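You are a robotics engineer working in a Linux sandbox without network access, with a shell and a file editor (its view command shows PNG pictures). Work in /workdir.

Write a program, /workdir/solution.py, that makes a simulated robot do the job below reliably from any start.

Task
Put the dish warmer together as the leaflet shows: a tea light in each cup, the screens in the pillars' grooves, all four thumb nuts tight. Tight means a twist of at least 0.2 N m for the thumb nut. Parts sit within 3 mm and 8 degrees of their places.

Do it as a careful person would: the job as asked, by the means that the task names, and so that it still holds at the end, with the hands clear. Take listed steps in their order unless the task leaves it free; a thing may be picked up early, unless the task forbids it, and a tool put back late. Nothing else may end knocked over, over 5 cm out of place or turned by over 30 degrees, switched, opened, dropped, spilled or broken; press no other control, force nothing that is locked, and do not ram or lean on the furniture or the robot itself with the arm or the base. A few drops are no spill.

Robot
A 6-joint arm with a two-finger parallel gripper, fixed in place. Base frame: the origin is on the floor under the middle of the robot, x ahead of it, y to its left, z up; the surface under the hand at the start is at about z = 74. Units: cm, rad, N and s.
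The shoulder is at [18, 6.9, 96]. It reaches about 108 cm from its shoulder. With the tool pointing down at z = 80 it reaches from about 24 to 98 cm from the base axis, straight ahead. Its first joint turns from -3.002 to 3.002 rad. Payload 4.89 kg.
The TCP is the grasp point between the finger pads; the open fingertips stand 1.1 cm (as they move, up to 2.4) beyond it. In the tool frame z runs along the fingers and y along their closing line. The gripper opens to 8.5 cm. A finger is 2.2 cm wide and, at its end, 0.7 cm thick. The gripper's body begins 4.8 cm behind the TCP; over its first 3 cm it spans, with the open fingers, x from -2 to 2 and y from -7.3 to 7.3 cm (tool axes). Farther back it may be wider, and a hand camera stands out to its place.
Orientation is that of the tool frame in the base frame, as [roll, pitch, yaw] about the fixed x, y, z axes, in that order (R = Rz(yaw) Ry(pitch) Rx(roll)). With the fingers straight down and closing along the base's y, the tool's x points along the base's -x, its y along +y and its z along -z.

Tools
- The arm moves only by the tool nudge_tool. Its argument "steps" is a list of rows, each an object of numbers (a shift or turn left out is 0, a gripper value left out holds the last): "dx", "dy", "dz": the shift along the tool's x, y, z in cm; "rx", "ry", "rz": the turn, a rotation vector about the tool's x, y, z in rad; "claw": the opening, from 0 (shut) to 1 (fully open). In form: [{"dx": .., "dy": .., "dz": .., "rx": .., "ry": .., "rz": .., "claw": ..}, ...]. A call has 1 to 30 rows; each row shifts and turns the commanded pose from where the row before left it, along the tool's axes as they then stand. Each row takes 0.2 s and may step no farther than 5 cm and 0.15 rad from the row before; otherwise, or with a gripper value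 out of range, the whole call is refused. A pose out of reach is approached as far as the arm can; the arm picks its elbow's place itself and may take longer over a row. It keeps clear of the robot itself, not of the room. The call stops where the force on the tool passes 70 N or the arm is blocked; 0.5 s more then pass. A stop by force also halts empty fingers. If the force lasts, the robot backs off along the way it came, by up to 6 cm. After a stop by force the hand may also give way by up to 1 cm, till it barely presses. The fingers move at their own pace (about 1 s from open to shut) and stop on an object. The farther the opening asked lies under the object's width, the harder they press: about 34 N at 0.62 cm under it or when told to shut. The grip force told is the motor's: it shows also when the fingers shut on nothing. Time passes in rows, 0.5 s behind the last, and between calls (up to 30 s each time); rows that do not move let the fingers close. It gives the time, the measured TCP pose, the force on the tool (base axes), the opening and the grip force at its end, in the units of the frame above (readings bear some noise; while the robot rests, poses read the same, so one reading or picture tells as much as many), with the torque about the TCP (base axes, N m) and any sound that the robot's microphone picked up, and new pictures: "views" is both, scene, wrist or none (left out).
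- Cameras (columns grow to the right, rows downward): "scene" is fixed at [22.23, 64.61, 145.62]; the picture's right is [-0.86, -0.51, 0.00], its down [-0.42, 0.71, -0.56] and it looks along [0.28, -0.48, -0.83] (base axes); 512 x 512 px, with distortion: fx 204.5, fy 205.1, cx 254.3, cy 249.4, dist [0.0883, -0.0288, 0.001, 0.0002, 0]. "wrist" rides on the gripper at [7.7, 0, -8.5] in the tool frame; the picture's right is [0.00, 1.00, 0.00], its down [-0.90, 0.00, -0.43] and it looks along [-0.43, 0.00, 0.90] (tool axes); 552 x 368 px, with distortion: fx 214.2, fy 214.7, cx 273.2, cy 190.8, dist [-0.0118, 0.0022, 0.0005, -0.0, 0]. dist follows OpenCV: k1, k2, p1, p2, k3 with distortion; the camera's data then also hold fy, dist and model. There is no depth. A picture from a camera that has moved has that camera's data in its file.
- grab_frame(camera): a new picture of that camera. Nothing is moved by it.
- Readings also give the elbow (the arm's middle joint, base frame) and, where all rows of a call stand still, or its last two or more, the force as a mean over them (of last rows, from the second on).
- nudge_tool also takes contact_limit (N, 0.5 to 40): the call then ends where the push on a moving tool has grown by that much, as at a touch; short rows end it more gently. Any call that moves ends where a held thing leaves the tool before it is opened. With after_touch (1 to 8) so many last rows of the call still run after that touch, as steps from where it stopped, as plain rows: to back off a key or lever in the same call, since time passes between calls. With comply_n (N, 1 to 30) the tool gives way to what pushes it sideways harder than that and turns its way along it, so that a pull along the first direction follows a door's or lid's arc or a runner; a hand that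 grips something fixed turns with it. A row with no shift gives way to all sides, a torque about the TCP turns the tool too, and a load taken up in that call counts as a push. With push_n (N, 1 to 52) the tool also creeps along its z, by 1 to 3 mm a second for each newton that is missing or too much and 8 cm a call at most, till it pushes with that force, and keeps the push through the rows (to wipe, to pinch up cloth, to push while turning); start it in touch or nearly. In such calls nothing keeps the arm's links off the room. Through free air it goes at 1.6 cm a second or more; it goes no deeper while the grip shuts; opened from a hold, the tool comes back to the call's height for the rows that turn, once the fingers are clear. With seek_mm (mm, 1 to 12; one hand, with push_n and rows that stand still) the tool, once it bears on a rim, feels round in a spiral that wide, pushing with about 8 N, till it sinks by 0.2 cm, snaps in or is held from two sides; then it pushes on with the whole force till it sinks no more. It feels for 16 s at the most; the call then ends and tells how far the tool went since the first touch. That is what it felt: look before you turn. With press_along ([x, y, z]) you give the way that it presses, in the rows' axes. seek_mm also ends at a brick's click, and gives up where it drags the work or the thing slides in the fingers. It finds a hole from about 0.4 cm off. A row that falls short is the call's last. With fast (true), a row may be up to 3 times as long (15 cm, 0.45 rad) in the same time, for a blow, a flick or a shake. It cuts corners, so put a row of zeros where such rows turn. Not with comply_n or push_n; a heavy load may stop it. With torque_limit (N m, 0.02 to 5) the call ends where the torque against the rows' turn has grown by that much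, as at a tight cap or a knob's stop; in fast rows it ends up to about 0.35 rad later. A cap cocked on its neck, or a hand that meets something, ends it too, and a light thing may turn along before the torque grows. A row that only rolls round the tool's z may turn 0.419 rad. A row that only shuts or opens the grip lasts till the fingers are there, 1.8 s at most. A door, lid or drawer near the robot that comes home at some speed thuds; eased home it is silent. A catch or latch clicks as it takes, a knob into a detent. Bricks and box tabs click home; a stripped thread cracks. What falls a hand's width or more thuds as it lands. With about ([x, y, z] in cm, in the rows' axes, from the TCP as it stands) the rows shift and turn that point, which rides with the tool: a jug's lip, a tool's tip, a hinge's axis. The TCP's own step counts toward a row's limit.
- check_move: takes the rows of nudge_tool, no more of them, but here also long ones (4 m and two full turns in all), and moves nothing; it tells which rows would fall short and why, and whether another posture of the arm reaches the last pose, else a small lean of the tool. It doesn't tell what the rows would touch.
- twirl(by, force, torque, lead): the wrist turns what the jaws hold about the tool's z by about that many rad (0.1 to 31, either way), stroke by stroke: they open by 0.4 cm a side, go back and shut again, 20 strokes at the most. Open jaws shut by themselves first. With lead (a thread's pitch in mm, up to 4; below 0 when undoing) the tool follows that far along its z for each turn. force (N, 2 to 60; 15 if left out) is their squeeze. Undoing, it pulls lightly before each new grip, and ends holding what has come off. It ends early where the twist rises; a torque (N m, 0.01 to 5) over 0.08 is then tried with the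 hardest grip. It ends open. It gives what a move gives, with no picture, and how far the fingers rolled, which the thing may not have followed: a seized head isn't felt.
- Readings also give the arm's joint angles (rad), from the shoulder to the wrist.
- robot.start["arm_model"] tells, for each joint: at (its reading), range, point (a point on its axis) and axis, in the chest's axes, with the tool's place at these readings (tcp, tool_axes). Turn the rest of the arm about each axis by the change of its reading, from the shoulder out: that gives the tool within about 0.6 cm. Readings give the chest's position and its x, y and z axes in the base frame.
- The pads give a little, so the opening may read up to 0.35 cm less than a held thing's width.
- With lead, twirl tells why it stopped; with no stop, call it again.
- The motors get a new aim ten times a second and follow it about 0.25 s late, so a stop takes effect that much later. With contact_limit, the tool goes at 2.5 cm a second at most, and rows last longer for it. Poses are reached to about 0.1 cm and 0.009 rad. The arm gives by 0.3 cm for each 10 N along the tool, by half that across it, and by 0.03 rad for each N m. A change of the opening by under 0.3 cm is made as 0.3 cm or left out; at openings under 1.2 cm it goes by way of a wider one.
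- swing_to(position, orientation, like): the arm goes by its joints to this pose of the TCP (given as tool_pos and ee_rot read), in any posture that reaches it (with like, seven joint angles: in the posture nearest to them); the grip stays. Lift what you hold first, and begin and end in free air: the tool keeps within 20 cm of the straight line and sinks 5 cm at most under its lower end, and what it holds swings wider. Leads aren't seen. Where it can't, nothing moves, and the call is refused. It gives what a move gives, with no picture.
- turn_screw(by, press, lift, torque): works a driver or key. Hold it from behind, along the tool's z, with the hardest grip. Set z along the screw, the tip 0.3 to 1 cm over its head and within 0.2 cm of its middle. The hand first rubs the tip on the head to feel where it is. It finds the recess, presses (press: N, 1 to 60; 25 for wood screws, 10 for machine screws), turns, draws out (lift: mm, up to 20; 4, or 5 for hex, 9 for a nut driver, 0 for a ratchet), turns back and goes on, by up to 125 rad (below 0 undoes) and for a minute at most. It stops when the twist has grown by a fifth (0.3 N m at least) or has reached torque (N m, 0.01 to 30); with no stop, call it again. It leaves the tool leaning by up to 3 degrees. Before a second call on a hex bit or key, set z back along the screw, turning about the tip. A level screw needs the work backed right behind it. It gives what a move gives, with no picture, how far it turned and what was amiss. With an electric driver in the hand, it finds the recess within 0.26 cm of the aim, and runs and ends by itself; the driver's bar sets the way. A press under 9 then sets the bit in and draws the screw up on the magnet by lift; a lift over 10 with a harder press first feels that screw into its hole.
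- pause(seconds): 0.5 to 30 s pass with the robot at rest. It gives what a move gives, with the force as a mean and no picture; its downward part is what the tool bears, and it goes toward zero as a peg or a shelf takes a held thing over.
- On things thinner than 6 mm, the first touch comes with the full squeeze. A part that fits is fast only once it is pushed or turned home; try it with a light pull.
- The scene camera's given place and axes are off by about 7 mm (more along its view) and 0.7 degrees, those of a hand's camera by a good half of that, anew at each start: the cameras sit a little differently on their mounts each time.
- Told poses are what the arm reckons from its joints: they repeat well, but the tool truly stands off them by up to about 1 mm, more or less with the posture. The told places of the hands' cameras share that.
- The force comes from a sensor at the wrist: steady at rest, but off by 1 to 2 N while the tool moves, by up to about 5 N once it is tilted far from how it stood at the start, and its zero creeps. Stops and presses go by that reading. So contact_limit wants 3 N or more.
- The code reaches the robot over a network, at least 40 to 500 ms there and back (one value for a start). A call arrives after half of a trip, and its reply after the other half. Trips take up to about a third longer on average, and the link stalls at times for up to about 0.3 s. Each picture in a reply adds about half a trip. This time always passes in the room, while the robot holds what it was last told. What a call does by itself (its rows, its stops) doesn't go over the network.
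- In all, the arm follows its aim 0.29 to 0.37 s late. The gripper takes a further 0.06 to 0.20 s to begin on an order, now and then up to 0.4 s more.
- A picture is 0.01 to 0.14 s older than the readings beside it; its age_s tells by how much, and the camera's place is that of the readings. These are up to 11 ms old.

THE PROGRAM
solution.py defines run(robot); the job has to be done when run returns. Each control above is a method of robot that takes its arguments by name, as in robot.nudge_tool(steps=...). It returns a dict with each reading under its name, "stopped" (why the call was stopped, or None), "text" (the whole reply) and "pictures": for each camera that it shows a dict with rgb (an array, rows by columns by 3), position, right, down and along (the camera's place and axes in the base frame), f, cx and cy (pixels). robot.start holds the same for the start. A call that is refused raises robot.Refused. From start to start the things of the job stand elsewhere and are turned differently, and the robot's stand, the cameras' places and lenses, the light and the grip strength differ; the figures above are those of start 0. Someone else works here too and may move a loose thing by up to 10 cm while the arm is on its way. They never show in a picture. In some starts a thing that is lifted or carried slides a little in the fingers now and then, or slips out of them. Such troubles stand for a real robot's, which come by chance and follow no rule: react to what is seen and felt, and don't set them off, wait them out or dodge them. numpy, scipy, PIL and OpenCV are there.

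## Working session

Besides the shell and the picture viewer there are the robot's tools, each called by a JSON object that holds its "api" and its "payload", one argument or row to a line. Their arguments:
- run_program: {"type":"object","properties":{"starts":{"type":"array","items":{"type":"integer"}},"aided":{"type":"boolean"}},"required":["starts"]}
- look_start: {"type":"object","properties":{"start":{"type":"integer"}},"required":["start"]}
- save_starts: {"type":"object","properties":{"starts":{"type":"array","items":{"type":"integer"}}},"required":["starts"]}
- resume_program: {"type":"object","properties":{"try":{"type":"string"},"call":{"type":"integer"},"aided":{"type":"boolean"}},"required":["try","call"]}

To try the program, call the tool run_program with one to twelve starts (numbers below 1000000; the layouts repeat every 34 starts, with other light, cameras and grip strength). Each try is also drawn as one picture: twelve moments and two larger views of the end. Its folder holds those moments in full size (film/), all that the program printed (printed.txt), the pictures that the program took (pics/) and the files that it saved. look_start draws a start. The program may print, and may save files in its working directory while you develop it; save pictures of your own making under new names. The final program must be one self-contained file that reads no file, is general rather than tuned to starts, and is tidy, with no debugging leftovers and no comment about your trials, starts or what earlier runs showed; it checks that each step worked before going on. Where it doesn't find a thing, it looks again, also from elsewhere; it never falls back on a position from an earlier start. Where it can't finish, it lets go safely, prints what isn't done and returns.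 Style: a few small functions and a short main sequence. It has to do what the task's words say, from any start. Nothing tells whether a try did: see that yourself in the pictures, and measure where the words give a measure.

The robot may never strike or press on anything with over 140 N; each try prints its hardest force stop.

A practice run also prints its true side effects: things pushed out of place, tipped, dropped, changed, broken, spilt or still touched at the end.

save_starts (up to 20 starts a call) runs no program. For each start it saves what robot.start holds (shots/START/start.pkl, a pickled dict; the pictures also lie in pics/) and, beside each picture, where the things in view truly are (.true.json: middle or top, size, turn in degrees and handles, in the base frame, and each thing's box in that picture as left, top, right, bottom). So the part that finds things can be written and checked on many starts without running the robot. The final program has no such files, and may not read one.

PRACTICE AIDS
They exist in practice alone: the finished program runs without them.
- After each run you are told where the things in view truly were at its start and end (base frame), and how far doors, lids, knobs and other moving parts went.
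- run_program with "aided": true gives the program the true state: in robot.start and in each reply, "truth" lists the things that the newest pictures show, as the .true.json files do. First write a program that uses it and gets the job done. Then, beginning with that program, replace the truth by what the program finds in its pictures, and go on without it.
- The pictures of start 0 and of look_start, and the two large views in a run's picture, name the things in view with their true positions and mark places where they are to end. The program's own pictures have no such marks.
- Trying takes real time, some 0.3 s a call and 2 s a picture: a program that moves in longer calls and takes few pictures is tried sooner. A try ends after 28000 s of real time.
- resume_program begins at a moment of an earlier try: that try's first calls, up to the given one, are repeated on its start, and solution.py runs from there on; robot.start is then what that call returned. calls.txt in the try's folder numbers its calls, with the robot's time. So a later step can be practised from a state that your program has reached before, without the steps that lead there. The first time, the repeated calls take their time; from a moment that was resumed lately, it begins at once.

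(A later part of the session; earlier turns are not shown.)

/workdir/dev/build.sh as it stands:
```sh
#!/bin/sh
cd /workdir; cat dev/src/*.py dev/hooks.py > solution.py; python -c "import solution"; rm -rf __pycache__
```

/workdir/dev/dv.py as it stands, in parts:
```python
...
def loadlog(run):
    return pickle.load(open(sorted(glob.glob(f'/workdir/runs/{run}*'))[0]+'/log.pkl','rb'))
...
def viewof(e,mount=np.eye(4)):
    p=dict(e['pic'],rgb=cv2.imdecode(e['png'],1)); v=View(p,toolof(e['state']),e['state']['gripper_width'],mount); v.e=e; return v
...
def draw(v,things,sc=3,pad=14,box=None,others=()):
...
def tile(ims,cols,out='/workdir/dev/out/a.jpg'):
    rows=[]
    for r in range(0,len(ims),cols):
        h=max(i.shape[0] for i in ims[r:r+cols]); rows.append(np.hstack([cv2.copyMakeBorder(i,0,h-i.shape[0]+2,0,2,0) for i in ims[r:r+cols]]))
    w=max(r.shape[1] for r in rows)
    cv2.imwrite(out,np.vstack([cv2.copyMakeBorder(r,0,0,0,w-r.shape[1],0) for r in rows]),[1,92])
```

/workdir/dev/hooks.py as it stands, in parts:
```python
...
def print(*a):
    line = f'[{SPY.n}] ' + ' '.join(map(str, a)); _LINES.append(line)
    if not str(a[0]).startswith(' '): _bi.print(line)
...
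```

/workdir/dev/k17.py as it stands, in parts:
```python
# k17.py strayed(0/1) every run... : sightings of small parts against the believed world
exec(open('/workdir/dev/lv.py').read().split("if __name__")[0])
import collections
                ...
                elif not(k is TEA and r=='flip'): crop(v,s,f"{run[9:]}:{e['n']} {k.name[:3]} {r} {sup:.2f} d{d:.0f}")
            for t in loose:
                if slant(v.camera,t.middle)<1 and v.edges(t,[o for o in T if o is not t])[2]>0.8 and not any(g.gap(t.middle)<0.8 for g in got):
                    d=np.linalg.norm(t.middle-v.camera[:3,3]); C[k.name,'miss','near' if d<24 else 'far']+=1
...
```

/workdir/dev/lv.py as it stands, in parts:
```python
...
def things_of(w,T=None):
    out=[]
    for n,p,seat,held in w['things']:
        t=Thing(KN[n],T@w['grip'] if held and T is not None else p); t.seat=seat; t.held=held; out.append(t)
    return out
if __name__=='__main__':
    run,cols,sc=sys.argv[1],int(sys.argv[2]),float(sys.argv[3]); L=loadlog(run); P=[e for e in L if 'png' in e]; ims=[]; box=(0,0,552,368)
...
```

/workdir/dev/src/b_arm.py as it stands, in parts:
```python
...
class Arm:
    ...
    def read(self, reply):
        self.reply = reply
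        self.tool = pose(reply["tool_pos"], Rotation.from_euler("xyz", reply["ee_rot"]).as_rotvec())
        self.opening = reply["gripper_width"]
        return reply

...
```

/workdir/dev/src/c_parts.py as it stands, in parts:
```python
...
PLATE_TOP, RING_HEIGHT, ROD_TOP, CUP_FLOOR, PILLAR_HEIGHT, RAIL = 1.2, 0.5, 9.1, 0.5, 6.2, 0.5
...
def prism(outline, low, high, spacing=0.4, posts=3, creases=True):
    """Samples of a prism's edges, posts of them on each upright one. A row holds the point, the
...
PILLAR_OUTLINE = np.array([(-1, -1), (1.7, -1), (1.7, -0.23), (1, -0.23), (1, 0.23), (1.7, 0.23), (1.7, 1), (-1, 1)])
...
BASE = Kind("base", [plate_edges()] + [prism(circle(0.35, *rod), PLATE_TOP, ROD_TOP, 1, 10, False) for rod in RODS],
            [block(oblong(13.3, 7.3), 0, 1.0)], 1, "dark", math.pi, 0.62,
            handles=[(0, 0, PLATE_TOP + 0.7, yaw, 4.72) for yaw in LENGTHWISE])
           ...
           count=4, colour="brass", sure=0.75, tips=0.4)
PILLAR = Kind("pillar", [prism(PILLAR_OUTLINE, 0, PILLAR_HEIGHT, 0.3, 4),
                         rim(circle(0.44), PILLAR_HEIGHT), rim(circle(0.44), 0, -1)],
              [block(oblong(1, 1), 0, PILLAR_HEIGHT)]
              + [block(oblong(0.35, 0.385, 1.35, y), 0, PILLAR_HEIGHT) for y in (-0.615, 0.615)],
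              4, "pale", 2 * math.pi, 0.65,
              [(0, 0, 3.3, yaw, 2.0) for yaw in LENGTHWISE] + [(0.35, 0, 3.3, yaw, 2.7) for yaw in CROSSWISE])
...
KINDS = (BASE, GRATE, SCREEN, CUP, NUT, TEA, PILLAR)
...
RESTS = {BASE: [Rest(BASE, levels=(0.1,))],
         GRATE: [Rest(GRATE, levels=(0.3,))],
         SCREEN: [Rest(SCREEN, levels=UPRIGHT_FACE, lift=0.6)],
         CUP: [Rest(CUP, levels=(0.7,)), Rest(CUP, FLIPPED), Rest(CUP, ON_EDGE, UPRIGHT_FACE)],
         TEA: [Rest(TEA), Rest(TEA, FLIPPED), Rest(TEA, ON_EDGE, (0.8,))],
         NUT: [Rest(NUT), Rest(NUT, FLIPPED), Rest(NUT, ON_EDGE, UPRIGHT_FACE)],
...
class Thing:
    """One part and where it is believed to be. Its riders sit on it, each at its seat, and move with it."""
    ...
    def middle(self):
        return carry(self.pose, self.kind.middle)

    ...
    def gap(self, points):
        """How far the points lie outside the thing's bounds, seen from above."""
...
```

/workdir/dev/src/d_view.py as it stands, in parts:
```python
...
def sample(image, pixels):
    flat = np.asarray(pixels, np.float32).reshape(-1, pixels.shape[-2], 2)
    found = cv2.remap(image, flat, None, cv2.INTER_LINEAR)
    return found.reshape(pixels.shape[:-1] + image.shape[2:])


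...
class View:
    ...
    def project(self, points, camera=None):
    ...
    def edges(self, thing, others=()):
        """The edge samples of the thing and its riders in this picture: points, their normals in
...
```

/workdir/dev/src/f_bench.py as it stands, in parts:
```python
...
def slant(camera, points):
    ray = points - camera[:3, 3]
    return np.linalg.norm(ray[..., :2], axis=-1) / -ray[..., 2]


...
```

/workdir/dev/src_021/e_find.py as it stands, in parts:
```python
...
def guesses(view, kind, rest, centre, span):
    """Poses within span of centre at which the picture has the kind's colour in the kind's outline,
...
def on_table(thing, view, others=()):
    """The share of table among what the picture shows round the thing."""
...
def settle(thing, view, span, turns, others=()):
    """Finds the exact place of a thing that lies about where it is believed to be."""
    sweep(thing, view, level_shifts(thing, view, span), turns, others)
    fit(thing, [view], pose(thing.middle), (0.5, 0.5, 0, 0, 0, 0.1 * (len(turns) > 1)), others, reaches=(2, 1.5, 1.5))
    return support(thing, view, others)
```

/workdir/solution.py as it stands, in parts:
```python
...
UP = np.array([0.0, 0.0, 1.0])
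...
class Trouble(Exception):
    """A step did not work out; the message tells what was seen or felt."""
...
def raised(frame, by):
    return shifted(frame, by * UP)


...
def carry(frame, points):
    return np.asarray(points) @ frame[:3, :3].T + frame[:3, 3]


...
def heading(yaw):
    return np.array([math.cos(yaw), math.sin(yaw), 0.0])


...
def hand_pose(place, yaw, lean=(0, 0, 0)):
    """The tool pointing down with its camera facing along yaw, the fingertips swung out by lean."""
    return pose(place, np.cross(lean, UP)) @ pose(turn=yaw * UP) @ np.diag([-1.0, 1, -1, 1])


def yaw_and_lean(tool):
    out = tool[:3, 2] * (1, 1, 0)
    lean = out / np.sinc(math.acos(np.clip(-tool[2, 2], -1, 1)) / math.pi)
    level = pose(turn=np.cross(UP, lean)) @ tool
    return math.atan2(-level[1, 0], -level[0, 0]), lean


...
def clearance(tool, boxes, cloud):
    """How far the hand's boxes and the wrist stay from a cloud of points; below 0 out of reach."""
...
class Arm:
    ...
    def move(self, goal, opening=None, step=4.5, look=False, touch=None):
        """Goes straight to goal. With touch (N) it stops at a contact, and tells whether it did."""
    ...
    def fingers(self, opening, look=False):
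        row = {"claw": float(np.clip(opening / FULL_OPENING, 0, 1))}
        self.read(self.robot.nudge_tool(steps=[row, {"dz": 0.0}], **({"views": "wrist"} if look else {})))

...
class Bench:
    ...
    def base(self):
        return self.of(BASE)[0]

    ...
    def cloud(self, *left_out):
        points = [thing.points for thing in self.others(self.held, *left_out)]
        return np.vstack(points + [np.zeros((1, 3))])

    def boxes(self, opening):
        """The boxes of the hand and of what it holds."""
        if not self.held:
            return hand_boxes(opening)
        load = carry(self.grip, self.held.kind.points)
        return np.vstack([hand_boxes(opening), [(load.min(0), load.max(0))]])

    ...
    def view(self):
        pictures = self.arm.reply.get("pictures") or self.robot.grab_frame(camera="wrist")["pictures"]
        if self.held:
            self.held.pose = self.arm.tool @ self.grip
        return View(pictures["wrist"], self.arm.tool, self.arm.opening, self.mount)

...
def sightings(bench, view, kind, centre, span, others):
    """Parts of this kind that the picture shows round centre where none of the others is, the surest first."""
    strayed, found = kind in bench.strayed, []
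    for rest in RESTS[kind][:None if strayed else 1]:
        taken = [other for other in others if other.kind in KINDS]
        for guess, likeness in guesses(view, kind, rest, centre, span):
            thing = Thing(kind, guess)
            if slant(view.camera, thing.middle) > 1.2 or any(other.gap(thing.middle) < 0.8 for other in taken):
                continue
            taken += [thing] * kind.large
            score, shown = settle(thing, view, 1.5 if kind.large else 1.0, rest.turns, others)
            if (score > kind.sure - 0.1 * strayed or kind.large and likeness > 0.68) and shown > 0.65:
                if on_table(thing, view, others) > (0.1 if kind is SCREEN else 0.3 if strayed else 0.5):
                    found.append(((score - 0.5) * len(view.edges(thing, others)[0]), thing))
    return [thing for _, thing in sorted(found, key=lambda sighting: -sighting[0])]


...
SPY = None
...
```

```bash
cd /workdir; cat > dev/k18.py <<'EOF'
# k18.py kind run "x,y" a-b : all rests tried round a place
exec(open('/workdir/dev/lv.py').read().split("if __name__")[0])
kind=[k for k in KINDS if k.name.startswith(sys.argv[1])][0]; ims=[]
def crop(v,t,txt):
    d=np.linalg.norm(t.middle-v.camera[:3,3]); p=v.project(t.middle); r=int(t.kind.size.max()*0.9*214/d)+3; x,y=p.astype(int)
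    box=(max(x-r,0),max(y-r,0),min(x+r,552),min(y+r,368))
    if box[2]-box[0]<4 or box[3]-box[1]<4: return
    c=cv2.resize(draw(v,[t],sc=max(3,round(95/r)),box=box),(190,190),interpolation=cv2.INTER_AREA); cv2.putText(c,txt,(2,12),0,0.4,(0,0,255),1); ims.append(c)
for run,xy,rng in zip(*[iter(sys.argv[2:])]*3):
  c=np.array([*eval(xy),75.]); lo,hi=map(int,rng.split('-'))
  for e in loadlog(run):
    if 'png' in e and lo<=e['n']<=hi:
        v=viewof(e,e['world']['mount']); p=v.project(c)
        if slant(v.camera,c)>1.2 or sample(v.clear,p[None])[0]<.5: continue
        oth=[t for t in things_of(e['world'],v.tool) if t.gap(c)>0.5 or t.kind is not kind]; R=[]
        for i,rest in enumerate(RESTS[kind]):
            r=[]
            for g,like in guesses(v,kind,rest,c,3):
                t=Thing(kind,g)
                if math.dist(t.middle[:2],c[:2])>3: continue
                s,sh=settle(t,v,1.0,rest.turns,oth); N=len(v.edges(t,oth)[0]); r.append(((s-.5)*N,s,like,on_table(t,v,oth),sh,i,t))
            if r: R.append(max(r,key=lambda a:a[0]))
        print(e['n'],f'd{np.linalg.norm(c-v.camera[:3,3]):.0f} s{slant(v.camera,c):.1f}',' | '.join(f'{x[5]}: {x[0]:.0f} s{x[1]:.2f} l{x[2]:.2f} t{x[3]:.1f}' for x in R))
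        if R: x=max(R,key=lambda a:a[0]); crop(v,x[6],f"{e['n']} r{x[5]} {x[1]:.2f}")
tile(ims[:32],8)
EOF
python - <<'EOF'
import sys; sys.path.insert(0,'dev'); from ed import *
sub('c','prism(PILLAR_OUTLINE, 0, PILLAR_HEIGHT, 0.3, 4)','prism(PILLAR_OUTLINE, 0, PILLAR_HEIGHT, 0.3, 9)')
EOF
python dev/k18.py pil 022_start5 47.5,-55.2 178-414
```

```text
181 d32 s0.1 0: -13 s0.33 l0.63 t0.8 | 1: 29 s0.93 l0.83 t1.0 | 2: -6 s0.44 l0.83 t0.9 | 3: 14 s0.68 l0.78 t1.0
183 d30 s0.0 0: -26 s0.22 l0.56 t0.8 | 1: 15 s0.97 l0.49 t1.0 | 2: -17 s0.29 l0.29 t0.9 | 3: 12 s0.77 l0.46 t1.0
184 d44 s0.7 0: -32 s0.19 l0.57 t0.8 | 1: 2 s0.52 l0.85 t0.9 | 2: -23 s0.29 l0.85 t0.8 | 3: -10 s0.39 l0.78 t1.0
185 d40 s0.1 0: -26 s0.20 l0.61 t0.9 | 1: 18 s0.88 l0.87 t1.0 | 2: 3 s0.53 l0.87 t1.0 | 3: 17 s0.77 l0.80 t1.0
187 d40 s0.3 0: -15 s0.29 l0.59 t0.8 | 1: 20 s0.91 l0.85 t1.0 | 2: 8 s0.60 l0.85 t1.0 | 3: -1 s0.49 l0.78 t1.0
189 d41 s0.4 0: -24 s0.23 l0.54 t0.8 | 1: 9 s0.64 l0.86 t1.0 | 2: -6 s0.44 l0.86 t1.0 | 3: -6 s0.40 l0.78 t1.0
192 d44 s0.6 0: -17 s0.23 l0.66 t1.0 | 1: 9 s0.72 l0.89 t0.9 | 2: 0 s0.50 l0.89 t0.8 | 3: 7 s0.61 l0.83 t1.0
193 d48 s0.6 0: -16 s0.30 l0.57 t1.0 | 1: 18 s0.74 l0.82 t1.0 | 2: 5 s0.55 l0.82 t1.0 | 3: 19 s0.71 l0.75 t0.9
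194 d39 s0.2 0: -8 s0.39 l0.63 t0.9 | 1: 12 s0.67 l0.90 t1.0 | 2: -23 s0.30 l0.90 t1.0 | 3: 8 s0.59 l0.84 t1.0
195 d62 s1.2 1: 8 s0.63 l0.38 t1.0 | 2: -5 s0.44 l0.38 t1.0 | 3: 8 s0.68 l0.30 t1.0
200 d45 s0.6 0: -22 s0.22 l0.58 t1.0 | 1: 26 s0.85 l0.82 t1.0 | 2: 15 s0.64 l0.82 t1.0 | 3: 16 s0.72 l0.75 t1.0
201 d43 s0.4 0: -6 s0.42 l0.55 t1.0 | 1: 8 s0.61 l0.82 t1.0 | 2: -23 s0.29 l0.82 t1.0 | 3: 10 s0.60 l0.75 t1.0
202 d50 s0.7 0: -22 s0.29 l0.58 t0.8 | 1: 16 s0.71 l0.83 t1.0 | 2: -11 s0.39 l0.83 t0.8 | 3: -1 s0.48 l0.76 t1.0
203 d52 s0.9 1: 12 s0.65 l0.84 t1.0 | 2: 1 s0.51 l0.84 t1.0 | 3: 2 s0.52 l0.78 t1.0
204 d44 s0.4 0: -15 s0.34 l0.57 t0.9 | 1: 21 s0.77 l0.84 t1.0 | 2: -8 s0.42 l0.84 t0.8 | 3: -1 s0.49 l0.76 t1.0
206 d55 s1.0 
207 d43 s0.5 0: -21 s0.24 l0.60 t0.8 | 1: 4 s0.56 l0.86 t1.0 | 2: -16 s0.35 l0.86 t0.7 | 3: -13 s0.36 l0.78 t1.0
209 d42 s0.3 0: -11 s0.39 l0.58 t0.9 | 1: 25 s0.83 l0.84 t1.0 | 2: 12 s0.62 l0.84 t1.0 | 3: 14 s0.66 l0.77 t1.0
211 d26 s0.8 1: 12 s0.96 l0.85 t1.0 | 2: 8 s0.68 l0.85 t1.0 | 3: 8 s0.78 l0.78 t0.9
229 d41 s0.2 0: -16 s0.34 l0.59 t0.9 | 1: 22 s0.79 l0.86 t1.0 | 2: 5 s0.55 l0.86 t1.0 | 3: 15 s0.67 l0.79 t1.0
231 d39 s0.2 0: -1 s0.48 l0.65 t0.9 | 1: 12 s0.68 l0.91 t1.0 | 2: -22 s0.31 l0.91 t1.0 | 3: 4 s0.54 l0.85 t1.0
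232 d47 s0.6 0: -22 s0.27 l0.57 t0.8 | 1: 4 s0.55 l0.84 t1.0 | 2: -19 s0.32 l0.84 t0.8 | 3: -16 s0.32 l0.77 t1.0
233 d44 s0.6 0: -18 s0.22 l0.64 t1.0 | 1: 7 s0.68 l0.89 t0.9 | 2: -1 s0.49 l0.89 t0.8 | 3: 1 s0.52 l0.83 t1.0
235 d62 s1.2 1: 7 s0.61 l0.45 t1.0 | 2: -10 s0.38 l0.45 t1.0 | 3: 7 s0.66 l0.36 t1.0
237 d41 s0.4 0: -16 s0.29 l0.55 t0.7 | 1: 10 s0.65 l0.87 t1.0 | 2: -6 s0.44 l0.87 t1.0 | 3: -3 s0.45 l0.79 t1.0
238 d40 s0.3 0: -17 s0.27 l0.58 t0.8 | 1: 20 s0.92 l0.85 t1.0 | 2: 9 s0.61 l0.85 t1.0 | 3: -1 s0.49 l0.77 t1.0
239 d45 s0.6 0: -21 s0.23 l0.57 t1.0 | 1: 25 s0.83 l0.83 t1.0 | 2: 10 s0.60 l0.83 t1.0 | 3: 18 s0.74 l0.76 t1.0
241 d61 s1.1 0: -20 s0.31 l0.57 t0.9 | 1: 23 s0.80 l0.84 t1.0 | 2: -2 s0.48 l0.84 t1.0 | 3: 13 s0.67 l0.77 t1.0
242 d50 s0.7 0: -11 s0.38 l0.57 t0.8 | 1: 14 s0.69 l0.83 t1.0 | 2: -19 s0.32 l0.83 t0.8 | 3: 1 s0.51 l0.76 t1.0
243 d52 s0.9 1: 14 s0.68 l0.84 t1.0 | 2: 2 s0.52 l0.84 t1.0 | 3: -1 s0.48 l0.77 t1.0
246 d44 s0.4 0: -20 s0.25 l0.58 t0.9 | 1: 19 s0.75 l0.84 t1.0 | 2: -4 s0.46 l0.84 t0.8 | 3: 18 s0.70 l0.77 t1.0
247 d43 s0.4 0: -5 s0.43 l0.54 t1.0 | 1: 7 s0.59 l0.81 t1.0 | 2: -19 s0.33 l0.81 t1.0 | 3: 9 s0.59 l0.74 t1.0
250 d55 s1.0 
251 d43 s0.5 0: -21 s0.24 l0.60 t0.8 | 1: 3 s0.54 l0.87 t1.0 | 2: -25 s0.27 l0.87 t0.9 | 3: -15 s0.34 l0.79 t1.0
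268 d33 s1.1 1: 10 s0.67 l0.86 t1.0 | 2: -15 s0.31 l0.86 t1.0 | 3: 4 s0.56 l0.80 t0.9
269 d29 s0.8 0: -27 s0.15 l0.56 t1.0 | 1: 5 s0.56 l0.86 t0.9 | 2: -4 s0.46 l0.86 t1.0 | 3: -11 s0.37 l0.81 t0.9
270 d44 s0.5 0: -20 s0.25 l0.58 t0.8 | 1: 7 s0.59 l0.84 t1.0 | 2: -11 s0.39 l0.84 t0.7 | 3: -7 s0.42 l0.77 t1.0
272 d39 s0.2 0: -9 s0.38 l0.63 t0.9 | 1: 11 s0.66 l0.90 t1.0 | 2: -24 s0.30 l0.90 t1.0 | 3: 6 s0.57 l0.84 t1.0
273 d44 s0.5 0: -20 s0.26 l0.59 t0.9 | 1: 16 s0.72 l0.85 t1.0 | 2: -6 s0.45 l0.85 t0.8 | 3: -2 s0.48 l0.78 t1.0
274 d53 s0.9 0: -10 s0.35 l0.56 t1.0 | 1: 13 s0.69 l0.84 t1.0 | 2: -15 s0.36 l0.84 t1.0 | 3: 3 s0.55 l0.77 t1.0
277 d40 s0.3 0: -21 s0.24 l0.58 t0.8 | 1: 20 s0.91 l0.85 t1.0 | 2: 8 s0.60 l0.85 t1.0 | 3: -1 s0.49 l0.78 t1.0
278 d41 s0.4 0: -14 s0.31 l0.55 t0.7 | 1: 12 s0.68 l0.87 t1.0 | 2: -7 s0.43 l0.87 t1.0 | 3: -1 s0.48 l0.79 t1.0
280 d62 s1.2 1: 8 s0.62 l0.45 t1.0 | 2: -7 s0.42 l0.45 t1.0 | 3: -7 s0.40 l0.36 t1.0
281 d44 s0.6 0: -15 s0.26 l0.64 t1.0 | 1: 9 s0.72 l0.88 t0.9 | 2: -2 s0.48 l0.88 t0.8 | 3: 9 s0.65 l0.83 t1.0
282 d45 s0.6 0: -20 s0.24 l0.57 t1.0 | 1: 30 s0.89 l0.83 t1.0 | 2: 16 s0.65 l0.83 t1.0 | 3: 18 s0.74 l0.76 t1.0
286 d43 s0.4 0: -5 s0.44 l0.53 t1.0 | 1: 7 s0.59 l0.82 t1.0 | 2: -24 s0.29 l0.82 t1.0 | 3: 9 s0.60 l0.75 t1.0
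287 d52 s0.9 1: 12 s0.66 l0.84 t1.0 | 2: 0 s0.51 l0.84 t1.0 | 3: 7 s0.57 l0.77 t1.0
288 d50 s0.7 0: -20 s0.30 l0.57 t0.8 | 1: 15 s0.70 l0.83 t1.0 | 2: -15 s0.36 l0.83 t0.8 | 3: -2 s0.48 l0.76 t1.0
289 d55 s1.0 
291 d48 s0.6 0: -16 s0.33 l0.57 t0.8 | 1: 9 s0.61 l0.74 t1.0 | 2: -24 s0.27 l0.74 t0.9 | 3: -1 s0.49 l0.69 t1.0
292 d40 s0.1 0: -15 s0.33 l0.58 t0.9 | 1: 19 s0.90 l0.86 t1.0 | 2: 5 s0.56 l0.86 t1.0 | 3: 17 s0.77 l0.80 t1.0
294 d42 s0.3 0: -10 s0.40 l0.59 t0.9 | 1: 25 s0.83 l0.85 t1.0 | 2: 12 s0.61 l0.85 t1.0 | 3: 14 s0.66 l0.78 t1.0
296 d47 s0.3 0: -10 s0.39 l0.58 t0.9 | 1: 22 s0.79 l0.83 t1.0 | 2: 7 s0.57 l0.83 t1.0 | 3: 6 s0.56 l0.77 t1.0
297 d33 s0.5 0: -23 s0.26 l0.56 t0.9 | 1: 10 s0.63 l0.83 t1.0 | 2: -7 s0.43 l0.83 t1.0 | 3: 5 s0.57 l0.76 t1.0
298 d44 s0.7 0: -32 s0.19 l0.58 t0.8 | 1: -9 s0.38 l0.85 t0.9 | 2: -21 s0.30 l0.85 t0.8 | 3: -11 s0.38 l0.78 t1.0
299 d40 s0.1 0: -23 s0.27 l0.61 t0.9 | 1: 15 s0.82 l0.87 t1.0 | 2: 0 s0.50 l0.87 t1.0 | 3: 17 s0.78 l0.80 t1.0
301 d40 s0.3 0: -19 s0.24 l0.61 t0.8 | 1: 20 s0.91 l0.85 t1.0 | 2: 8 s0.60 l0.85 t1.0 | 3: -1 s0.49 l0.78 t1.0
303 d41 s0.4 0: -26 s0.22 l0.55 t0.8 | 1: 9 s0.62 l0.85 t1.0 | 2: -8 s0.42 l0.85 t1.0 | 3: -0 s0.50 l0.77 t1.0
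306 d48 s0.6 0: -16 s0.29 l0.57 t1.0 | 1: 19 s0.74 l0.82 t1.0 | 2: 5 s0.55 l0.82 t1.0 | 3: 21 s0.73 l0.75 t0.9
307 d39 s0.2 0: -7 s0.41 l0.62 t0.9 | 1: 11 s0.66 l0.90 t1.0 | 2: -25 s0.28 l0.90 t1.0 | 3: 8 s0.59 l0.84 t1.0
308 d44 s0.6 0: -17 s0.24 l0.65 t0.9 | 1: 7 s0.69 l0.88 t0.9 | 2: -5 s0.45 l0.88 t0.8 | 3: 5 s0.58 l0.83 t1.0
309 d62 s1.2 1: -5 s0.41 l0.46 t1.0 | 2: -9 s0.35 l0.46 t1.0 | 3: 6 s0.63 l0.38 t1.0
312 d45 s0.6 0: -22 s0.22 l0.58 t1.0 | 1: 29 s0.89 l0.84 t1.0 | 2: 15 s0.64 l0.84 t1.0 | 3: 20 s0.77 l0.76 t1.0
313 d43 s0.4 0: -5 s0.44 l0.53 t1.0 | 1: 9 s0.62 l0.81 t1.0 | 2: -22 s0.30 l0.81 t1.0 | 3: 8 s0.58 l0.74 t1.0
315 d50 s0.7 0: -20 s0.30 l0.58 t0.8 | 1: 17 s0.73 l0.83 t1.0 | 2: -21 s0.31 l0.83 t0.8 | 3: -2 s0.47 l0.76 t1.0
318 d52 s0.9 1: 9 s0.62 l0.83 t1.0 | 2: -4 s0.46 l0.83 t1.0 | 3: -4 s0.44 l0.77 t1.0
319 d44 s0.4 0: -17 s0.33 l0.58 t0.9 | 1: 21 s0.78 l0.84 t1.0 | 2: -4 s0.46 l0.84 t0.8 | 3: 16 s0.68 l0.77 t1.0
323 d43 s0.5 0: -20 s0.24 l0.59 t0.8 | 1: 3 s0.54 l0.86 t1.0 | 2: -31 s0.21 l0.86 t1.0 | 3: -15 s0.33 l0.78 t1.0
325 d49 s0.4 0: -14 s0.32 l0.59 t0.8 | 1: 6 s0.58 l0.87 t1.0 | 2: -27 s0.24 l0.87 t1.0 | 3: -6 s0.44 l0.80 t1.0
326 d36 s0.6 0: -30 s0.19 l0.57 t0.7 | 1: 3 s0.55 l0.87 t0.9 | 2: -16 s0.35 l0.87 t0.7 | 3: -7 s0.43 l0.80 t1.0
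327 d44 s0.7 0: -31 s0.17 l0.57 t0.8 | 1: 4 s0.56 l0.85 t0.9 | 2: -20 s0.31 l0.85 t0.8 | 3: -1 s0.49 l0.78 t1.0
328 d40 s0.1 0: -25 s0.21 l0.61 t0.9 | 1: 20 s0.91 l0.87 t1.0 | 2: 5 s0.56 l0.87 t1.0 | 3: 15 s0.75 l0.80 t1.0
330 d40 s0.3 0: -16 s0.29 l0.59 t0.8 | 1: 20 s0.91 l0.85 t1.0 | 2: 8 s0.60 l0.85 t1.0 | 3: 2 s0.55 l0.77 t1.0
332 d41 s0.4 0: -28 s0.19 l0.55 t0.8 | 1: 11 s0.67 l0.86 t1.0 | 2: -6 s0.44 l0.86 t1.0 | 3: 0 s0.51 l0.79 t1.0
335 d48 s0.6 0: -30 s0.21 l0.58 t1.0 | 1: 20 s0.76 l0.81 t1.0 | 2: 6 s0.56 l0.81 t1.0 | 3: 21 s0.73 l0.75 t1.0
336 d39 s0.2 0: -1 s0.49 l0.64 t0.9 | 1: 12 s0.68 l0.91 t1.0 | 2: -22 s0.31 l0.91 t1.0 | 3: 3 s0.54 l0.85 t1.0
337 d44 s0.6 0: -19 s0.24 l0.64 t0.9 | 1: 5 s0.62 l0.89 t0.9 | 2: -4 s0.46 l0.89 t0.8 | 3: 5 s0.57 l0.83 t1.0
338 d62 s1.2 1: 6 s0.61 l0.46 t1.0 | 2: -10 s0.39 l0.46 t1.0 | 3: 1 s0.51 l0.38 t1.0
341 d45 s0.6 0: -19 s0.23 l0.57 t1.0 | 1: 30 s0.89 l0.82 t1.0 | 2: 12 s0.62 l0.82 t1.0 | 3: 21 s0.78 l0.76 t1.0
342 d43 s0.4 0: -4 s0.44 l0.53 t1.0 | 1: 5 s0.57 l0.81 t1.0 | 2: -20 s0.33 l0.81 t0.8 | 3: 9 s0.59 l0.74 t1.0
344 d50 s0.7 0: -11 s0.38 l0.59 t0.8 | 1: 10 s0.63 l0.84 t1.0 | 2: -21 s0.30 l0.84 t0.8 | 3: -1 s0.48 l0.76 t1.0
347 d52 s0.9 1: 13 s0.67 l0.84 t1.0 | 2: 2 s0.52 l0.84 t1.0 | 3: 1 s0.51 l0.77 t1.0
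348 d44 s0.4 0: -16 s0.34 l0.58 t0.9 | 1: 20 s0.76 l0.84 t1.0 | 2: -3 s0.48 l0.84 t0.8 | 3: 19 s0.71 l0.77 t1.0
350 d55 s1.0 
352 d43 s0.5 0: -23 s0.26 l0.60 t0.7 | 1: 1 s0.52 l0.86 t1.0 | 2: -23 s0.28 l0.86 t0.7 | 3: -15 s0.33 l0.79 t1.0
354 d49 s0.4 0: -19 s0.30 l0.59 t0.7 | 1: 4 s0.55 l0.88 t1.0 | 2: -14 s0.37 l0.88 t0.7 | 3: -6 s0.44 l0.79 t1.0
355 d36 s0.6 0: -26 s0.22 l0.59 t0.7 | 1: 3 s0.55 l0.87 t0.9 | 2: -16 s0.35 l0.87 t0.7 | 3: 1 s0.51 l0.80 t1.0
356 d44 s0.7 0: -34 s0.17 l0.57 t0.8 | 1: 5 s0.57 l0.85 t0.9 | 2: -16 s0.35 l0.85 t0.8 | 3: -4 s0.46 l0.78 t1.0
357 d40 s0.1 0: -24 s0.26 l0.61 t0.9 | 1: 21 s0.94 l0.87 t1.0 | 2: 7 s0.58 l0.87 t1.0 | 3: 16 s0.76 l0.80 t1.0
359 d39 s0.2 0: -7 s0.40 l0.64 t0.9 | 1: 11 s0.67 l0.90 t1.0 | 2: -24 s0.29 l0.90 t1.0 | 3: 7 s0.58 l0.85 t1.0
363 d40 s0.3 0: -16 s0.28 l0.59 t0.8 | 1: 19 s0.90 l0.85 t1.0 | 2: 7 s0.59 l0.85 t1.0 | 3: 4 s0.58 l0.77 t1.0
364 d48 s0.6 0: -14 s0.33 l0.58 t1.0 | 1: 20 s0.76 l0.82 t1.0 | 2: 6 s0.56 l0.82 t1.0 | 3: 22 s0.75 l0.75 t0.9
365 d41 s0.4 0: -24 s0.20 l0.54 t0.9 | 1: 10 s0.65 l0.86 t1.0 | 2: -7 s0.42 l0.86 t1.0 | 3: -1 s0.48 l0.78 t1.0
367 d62 s1.2 1: 6 s0.60 l0.44 t1.0 | 2: -10 s0.38 l0.44 t1.0 | 3: 7 s0.65 l0.36 t1.0
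368 d44 s0.6 0: -18 s0.21 l0.64 t1.0 | 1: 9 s0.73 l0.89 t0.9 | 2: -0 s0.49 l0.89 t0.8 | 3: 5 s0.58 l0.82 t1.0
370 d45 s0.6 0: -21 s0.23 l0.58 t1.0 | 1: 29 s0.89 l0.83 t1.0 | 2: 16 s0.65 l0.83 t1.0 | 3: 19 s0.76 l0.76 t1.0
371 d43 s0.4 0: -5 s0.44 l0.53 t1.0 | 1: 9 s0.62 l0.81 t1.0 | 2: -23 s0.29 l0.81 t1.0 | 3: 8 s0.58 l0.75 t1.0
373 d50 s0.7 0: -14 s0.35 l0.58 t0.8 | 1: 14 s0.69 l0.83 t1.0 | 2: -18 s0.33 l0.83 t0.8 | 3: -5 s0.44 l0.76 t0.9
376 d52 s0.9 1: 11 s0.65 l0.84 t1.0 | 2: -0 s0.50 l0.84 t1.0 | 3: 7 s0.58 l0.77 t1.0
377 d44 s0.4 0: -20 s0.29 l0.57 t0.9 | 1: 15 s0.70 l0.84 t1.0 | 2: -7 s0.43 l0.84 t0.8 | 3: 13 s0.64 l0.77 t1.0
378 d55 s1.0 
380 d43 s0.5 0: -22 s0.22 l0.60 t0.8 | 1: 1 s0.52 l0.87 t1.0 | 2: -33 s0.19 l0.87 t1.0 | 3: -15 s0.33 l0.79 t1.0
381 d41 s0.2 0: -14 s0.35 l0.60 t0.9 | 1: 21 s0.78 l0.86 t1.0 | 2: 4 s0.54 l0.86 t1.0 | 3: 13 s0.65 l0.79 t1.0
383 d46 s0.2 0: -14 s0.36 l0.58 t0.9 | 1: 17 s0.72 l0.86 t1.0 | 2: 3 s0.53 l0.86 t1.0 | 3: 10 s0.62 l0.79 t1.0
384 d31 s0.3 0: -18 s0.32 l0.56 t0.8 | 1: 28 s0.87 l0.84 t1.0 | 2: 13 s0.62 l0.84 t1.0 | 3: 14 s0.66 l0.78 t1.0
385 d44 s0.7 0: -32 s0.16 l0.57 t0.8 | 1: 5 s0.57 l0.85 t0.9 | 2: -21 s0.30 l0.85 t0.8 | 3: -1 s0.49 l0.77 t1.0
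386 d40 s0.1 0: -25 s0.26 l0.61 t0.9 | 1: 16 s0.82 l0.87 t1.0 | 2: 1 s0.51 l0.87 t1.0 | 3: 17 s0.77 l0.80 t1.0
388 d40 s0.3 0: -22 s0.23 l0.60 t0.8 | 1: 19 s0.89 l0.85 t1.0 | 2: 7 s0.59 l0.85 t1.0 | 3: -1 s0.49 l0.77 t1.0
390 d41 s0.4 0: -27 s0.19 l0.54 t0.8 | 1: 10 s0.65 l0.86 t1.0 | 2: -8 s0.42 l0.86 t1.0 | 3: -1 s0.48 l0.78 t1.0
393 d48 s0.6 0: -15 s0.31 l0.56 t1.0 | 1: 18 s0.73 l0.81 t1.0 | 2: 5 s0.55 l0.81 t1.0 | 3: 4 s0.54 l0.75 t1.0
394 d39 s0.2 0: -4 s0.45 l0.64 t0.9 | 1: 12 s0.66 l0.90 t1.0 | 2: -23 s0.30 l0.90 t1.0 | 3: 10 s0.61 l0.85 t1.0
395 d44 s0.6 0: -18 s0.24 l0.64 t1.0 | 1: 6 s0.63 l0.88 t0.9 | 2: 6 s0.56 l0.88 t0.8 | 3: 11 s0.68 l0.82 t1.0
396 d62 s1.2 1: 7 s0.62 l0.38 t1.0 | 2: -7 s0.41 l0.38 t1.0 | 3: -8 s0.33 l0.31 t1.0
399 d45 s0.6 0: -28 s0.20 l0.57 t1.0 | 1: 27 s0.86 l0.83 t1.0 | 2: 15 s0.64 l0.83 t1.0 | 3: 19 s0.75 l0.76 t1.0
400 d43 s0.4 0: -4 s0.45 l0.52 t1.0 | 1: 8 s0.60 l0.81 t1.0 | 2: -21 s0.31 l0.81 t1.0 | 3: 11 s0.62 l0.74 t1.0
402 d50 s0.7 0: -11 s0.38 l0.59 t0.8 | 1: 7 s0.59 l0.83 t1.0 | 2: -14 s0.37 l0.83 t0.8 | 3: -1 s0.48 l0.76 t1.0
405 d52 s0.9 1: 12 s0.66 l0.84 t1.0 | 2: -0 s0.50 l0.84 t1.0 | 3: 6 s0.56 l0.77 t1.0
406 d44 s0.4 0: -16 s0.33 l0.58 t0.9 | 1: 19 s0.76 l0.84 t1.0 | 2: -2 s0.48 l0.84 t1.0 | 3: -2 s0.48 l0.77 t1.0
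408 d55 s1.0 
410 d43 s0.5 0: -20 s0.25 l0.60 t0.8 | 1: 3 s0.54 l0.87 t1.0 | 2: -25 s0.26 l0.87 t1.0 | 3: -13 s0.36 l0.79 t1.0
412 d49 s0.4 0: -16 s0.33 l0.60 t0.7 | 1: 6 s0.58 l0.87 t1.0 | 2: -27 s0.25 l0.87 t1.0 | 3: -5 s0.44 l0.79 t1.0
413 d36 s0.6 0: -25 s0.26 l0.58 t0.7 | 1: 6 s0.57 l0.87 t0.9 | 2: -13 s0.37 l0.87 t0.7 | 3: -2 s0.47 l0.80 t1.0
414 d44 s0.7 0: -32 s0.17 l0.58 t0.8 | 1: -9 s0.39 l0.84 t0.8 | 2: -23 s0.28 l0.84 t0.8 | 3: -6 s0.44 l0.78 t1.0
```

View /workdir/dev/out/a.jpg

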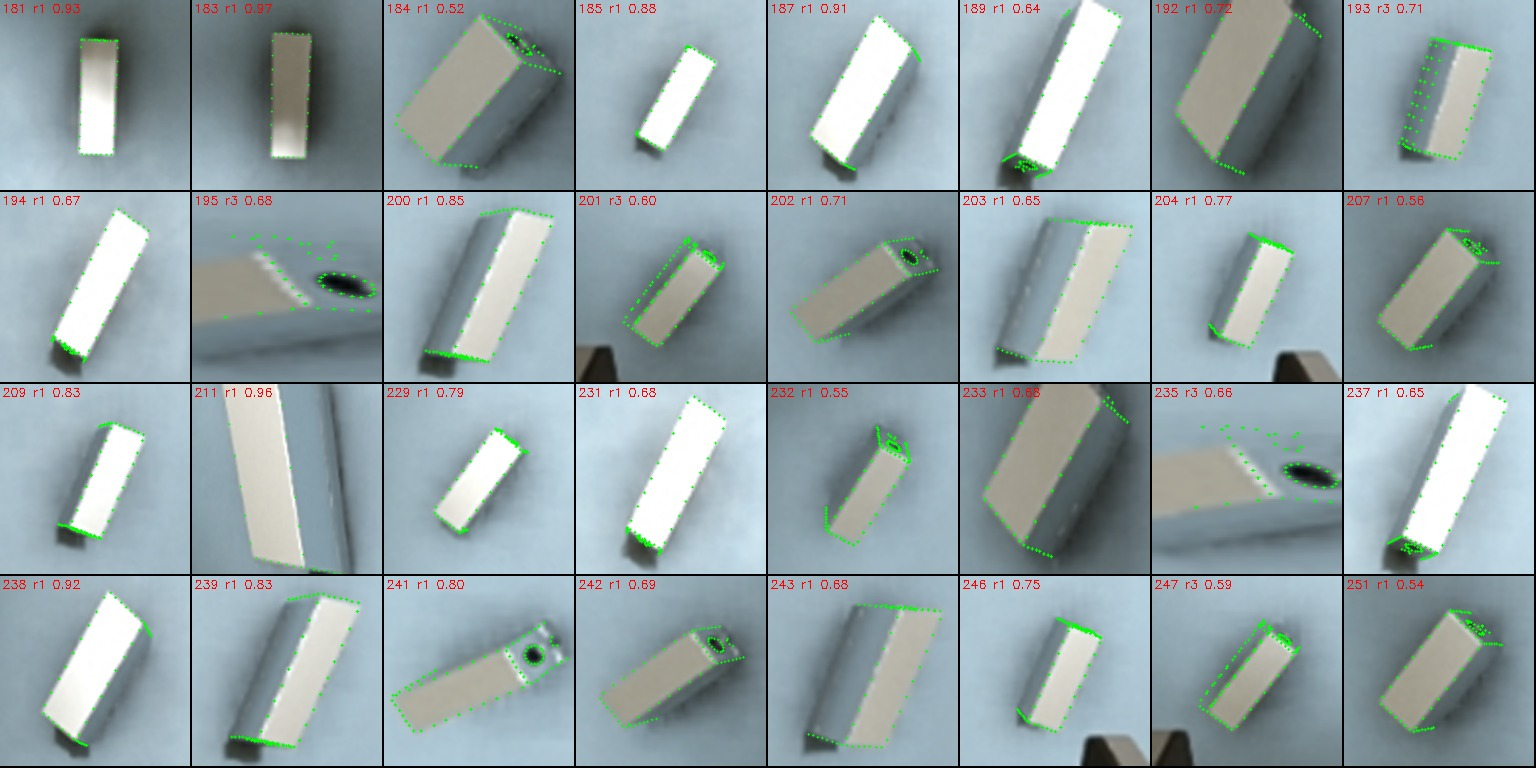

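```bash
cd /workdir; python - <<'EOF'
import re
s=open('dev/k17.py').read()
s=s.replace("for t in loose:\n                if slant","for t in loose:\n                if [u for u in T if u.kind is BASE][0].gap(t.middle)>0 and slant")
open('dev/k17.py','w').write(s)
EOF
(timeout 550 python dev/k17.py 1 6 022_start2 022_start7 022_start8 022_start9 022_start10 022_start11 > dev/out/o1.txt; cp dev/out/a.jpg dev/out/b.jpg; cat dev/out/o1.txt)
python - <<'EOF'
exec(open('/workdir/dev/dv.py').read())
for run,n in (('022_start1',357),('022_start0',466)):
    for e in loadlog(run):
        if e['n']==n or (e['n'] in (n+1,n+2,n-1) and e.get('truth')): print(run,e['n'],[(t['centre'],t['tilt']) for t in e.get('truth',[]) if t['name']=='thumb nut' and t['tilt']>10])
EOF
```

```text
79 2.2736771740490878
('cup', 'flip', 'far') 1
('cup', 'ok', 'far') 2
('cup', 'ok', 'near') 7
('pillar', 'FP', 'far') 3
('pillar', 'FP', 'near') 2
('pillar', 'ok', 'far') 8
('pillar', 'ok', 'near') 16
('tea light', 'flip', 'near') 1
('tea light', 'ok', 'far') 2
('tea light', 'ok', 'near') 6
('thumb nut', 'ok', 'far') 29
('thumb nut', 'ok', 'near') 28
cup [0.85 0.89 0.96 0.98]
pillar [0.75 0.8  0.87 0.93]
thumb nut [0.78 0.92 0.96 1.  ]
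tea light [0.82 0.92 0.98 1.  ]
022_start1 356 []
022_start1 357 [([36.5, -32.0, 74.7], 180)]
022_start1 358 [([36.5, -32.0, 74.7], 180)]
022_start1 359 [([36.5, -32.0, 74.7], 180)]
022_start0 466 []
022_start0 467 [([59.4, -26.8, 74.8], 180), ([80.1, 17.4, 75.2], 51)]
022_start0 468 [([59.4, -26.8, 77.7], 180), ([80.1, 17.4, 75.2], 51)]
```

View /workdir/dev/out/b.jpg

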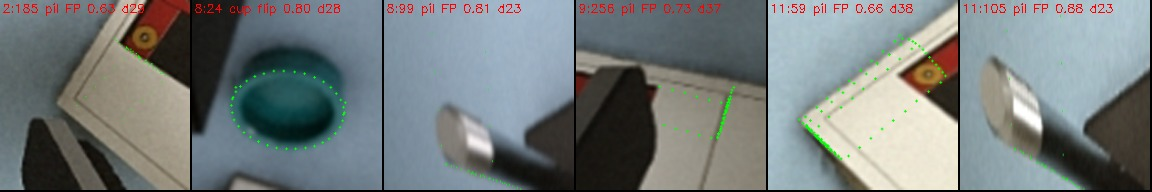

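```bash
cd /workdir; cat > dev/k19.py <<'EOF'
exec(open('/workdir/dev/lv.py').read().split("if __name__")[0])
for run,n in (('022_start2',185),('022_start8',99),('022_start9',256),('022_start11',59),('022_start11',105)):
    P=[e for e in loadlog(run) if 'png' in e]; i=[e['n'] for e in P].index(n); w=P[i+1]['world']; v=viewof(P[i],w['mount']); T=things_of(w,v.tool)
    for t in T: t.held=False
    for j,rest in enumerate(RESTS[PILLAR]):
        for g,like in guesses(v,PILLAR,rest,v.tool[:3,3],40):
            t=Thing(PILLAR,g)
            if slant(v.camera,t.middle)>1.2 or any(o.gap(t.middle)<0.8 for o in T if o.kind in KINDS): continue
            s,sh=settle(t,v,1,rest.turns,T)
            if s>.55 and sh>.65: print(run,n,j,round(like,2),round(s,2),round(sh,2),round(on_table(t,v,T),2),len(v.edges(t,T)[0]))
EOF
python dev/k19.py; python dev/k18.py thu 022_start1 36.5,-32 353-360 022_start0 59.4,-26.8 455-467 022_start0 80.1,17.4 440-467
```

```text
022_start2 185 3 0.5 0.63 0.7 0.55 52
022_start8 99 1 0.21 0.81 0.68 0.93 52
022_start9 256 3 0.47 0.73 0.7 0.52 52
022_start11 59 1 0.58 0.6 1.0 0.82 76
022_start11 59 3 0.57 0.66 1.0 0.61 91
022_start11 105 1 0.23 0.88 0.66 0.82 50
354 d31 s0.4 0: 22 s0.96 l0.86 t1.0 | 1: 25 s0.82 l0.86 t1.0 | 2: -4 s0.43 l0.82 t1.0
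357 d18 s0.4 0: 16 s0.85 l0.89 t1.0 | 1: 21 s0.76 l0.89 t1.0 | 2: -12 s0.31 l0.80 t1.0
360 d12 s0.7 0: -5 s0.35 l1.00 t0.8 | 1: 12 s0.67 l1.00 t0.8 | 2: -8 s0.30 l0.91 t0.8
455 d41 s0.2 0: 12 s0.75 l0.79 t1.0 | 1: 1 s0.51 l0.79 t1.0 | 2: -6 s0.41 l0.79 t1.0
456 d53 s0.9 0: 2 s0.55 l0.86 t0.8 | 1: 3 s0.53 l0.86 t1.0 | 2: 3 s0.55 l0.60 t0.9
457 d45 s0.5 0: 9 s0.81 l0.92 t1.0 | 1: 17 s0.85 l0.92 t1.0 | 2: 3 s0.56 l0.75 t1.0
464 d20 s0.4 0: 21 s0.94 l0.90 t1.0 | 1: 28 s0.86 l0.90 t1.0 | 2: -11 s0.31 l0.81 t1.0
467 d13 s0.7 0: -5 s0.35 l1.00 t0.7 | 1: 6 s0.59 l1.00 t0.7 | 2: -9 s0.30 l0.93 t0.7
442 d50 s0.8 0: -5 s0.39 l0.88 t0.6 | 1: -12 s0.35 l0.88 t0.6 | 2: -0 s0.50 l0.66 t0.6
443 d43 s0.5 0: -1 s0.48 l0.88 t0.5 | 1: -22 s0.23 l0.88 t0.6 | 2: -8 s0.37 l0.78 t0.5
444 d60 s1.2 0: 5 s0.63 l0.87 t0.3 | 1: -7 s0.40 l0.87 t0.3 | 2: -4 s0.44 l0.91 t0.6
447 d42 s0.5 0: 2 s0.55 l0.80 t0.7 | 1: -5 s0.43 l0.80 t0.6 | 2: -12 s0.36 l0.74 t0.6
452 d39 s0.2 0: 2 s0.55 l0.75 t0.6 | 1: -17 s0.29 l0.75 t0.6 | 2: -19 s0.22 l0.78 t0.6
455 d56 s1.0 0: -6 s0.36 l0.86 t0.5 | 1: -11 s0.36 l0.86 t0.6 | 2: -4 s0.43 l0.70 t0.6
458 d48 s0.8 0: -4 s0.41 l0.84 t0.6 | 1: -9 s0.39 l0.84 t0.6 | 2: -10 s0.38 l0.70 t0.5
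459 d39 s0.3 0: 2 s0.54 l0.71 t0.6 | 1: -3 s0.46 l0.71 t0.6 | 2: -8 s0.38 l0.72 t0.6
460 d49 s0.8 0: -1 s0.47 l0.89 t0.6 | 1: -23 s0.22 l0.89 t0.6 | 2: -5 s0.42 l0.73 t0.6
461 d58 s1.1 0: 0 s0.50 l0.92 t0.6 | 1: -14 s0.33 l0.92 t0.6 | 2: -4 s0.44 l0.74 t0.7
```

View /workdir/dev/out/a.jpg

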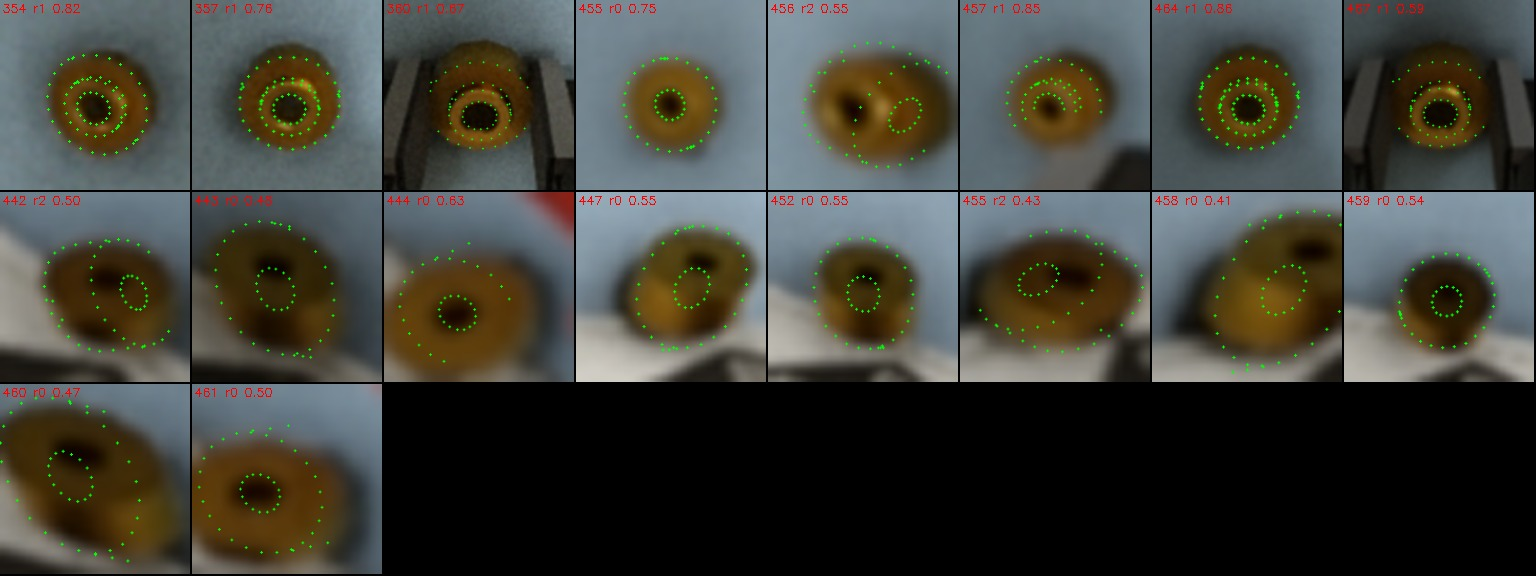

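```bash
cd /workdir; python - <<'EOF'
import sys; sys.path.insert(0,'dev'); from ed import *
sub('f','''            if slant(view.camera, thing.middle) > 1.2 or any(other.gap(thing.middle) < 0.8 for other in taken):
                continue
''','''            if (slant(view.camera, thing.middle) > 1.2 or any(other.gap(thing.middle) < 0.8 for other in taken)
                    or rest is not RESTS[kind][0] and likeness < 0.62):
                continue
''')
EOF
cat > dev/chaos.py <<'EOF'

# ---- development only: parts are dropped on purpose, to exercise the recovery
CHAOS = {'cup': 1, 'tea light': 1, 'pillar': 1, 'thumb nut': 1}
_rng = None; _dropped = set()
_bring = bring
def bring(bench, seat, entry):
    global _rng
    if _rng is None: _rng = np.random.default_rng(int(abs(bench.base.middle[0]) * 100) + SEED)
    key = (bench.held.kind.name, len(bench.base.riders))
    if key not in _dropped and _rng.random() < CHAOS.get(key[0], 0):
        _dropped.add(key); arm = bench.arm; yaw = yaw_and_lean(arm.aim)[0]
        arm.move(raised(arm.aim, 3), step=1.5)
        for _ in range(20):
            tilt = _rng.uniform(-1, 1) * (0.25 if bench.held.kind.large else 1.0)
            t = hand_pose(arm.aim[:3, 3] + _rng.uniform(5, 9) * UP, yaw, tilt * heading(yaw))
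            if clearance(t, bench.boxes(arm.opening), bench.cloud()) > 0.5: break
        arm.move(t); arm.fingers(arm.opening + 0.8)
        raise Trouble('the held thing left the tool (test)')
    return _bring(bench, seat, entry)
_put_down = put_down
def put_down(bench, goal):
    k = bench.held.kind; _put_down(bench, goal)
    nm = {'cup': 'candle cup', 'pillar': 'grooved pillar', 'screen': 'wind screen', 'grate': 'top grate'}.get(k.name, k.name)
    T = sorted([t for t in SPY.truth if t['name'] == nm], key=lambda t: math.dist(t['centre'][:2], goal[:2, 3]))[:1]
    print('put down', k.name, carry(goal, k.middle).round(1), 'tilt', round(math.degrees(math.acos(np.clip(goal[2, 2], -1, 1)))), [(t['centre'], t['tilt']) for t in T])
SEED = 0
EOF
dev/build.sh; cat dev/chaos.py >> solution.py; python -c "import solution"; rm -rf __pycache__
```

```text
(no output)
```

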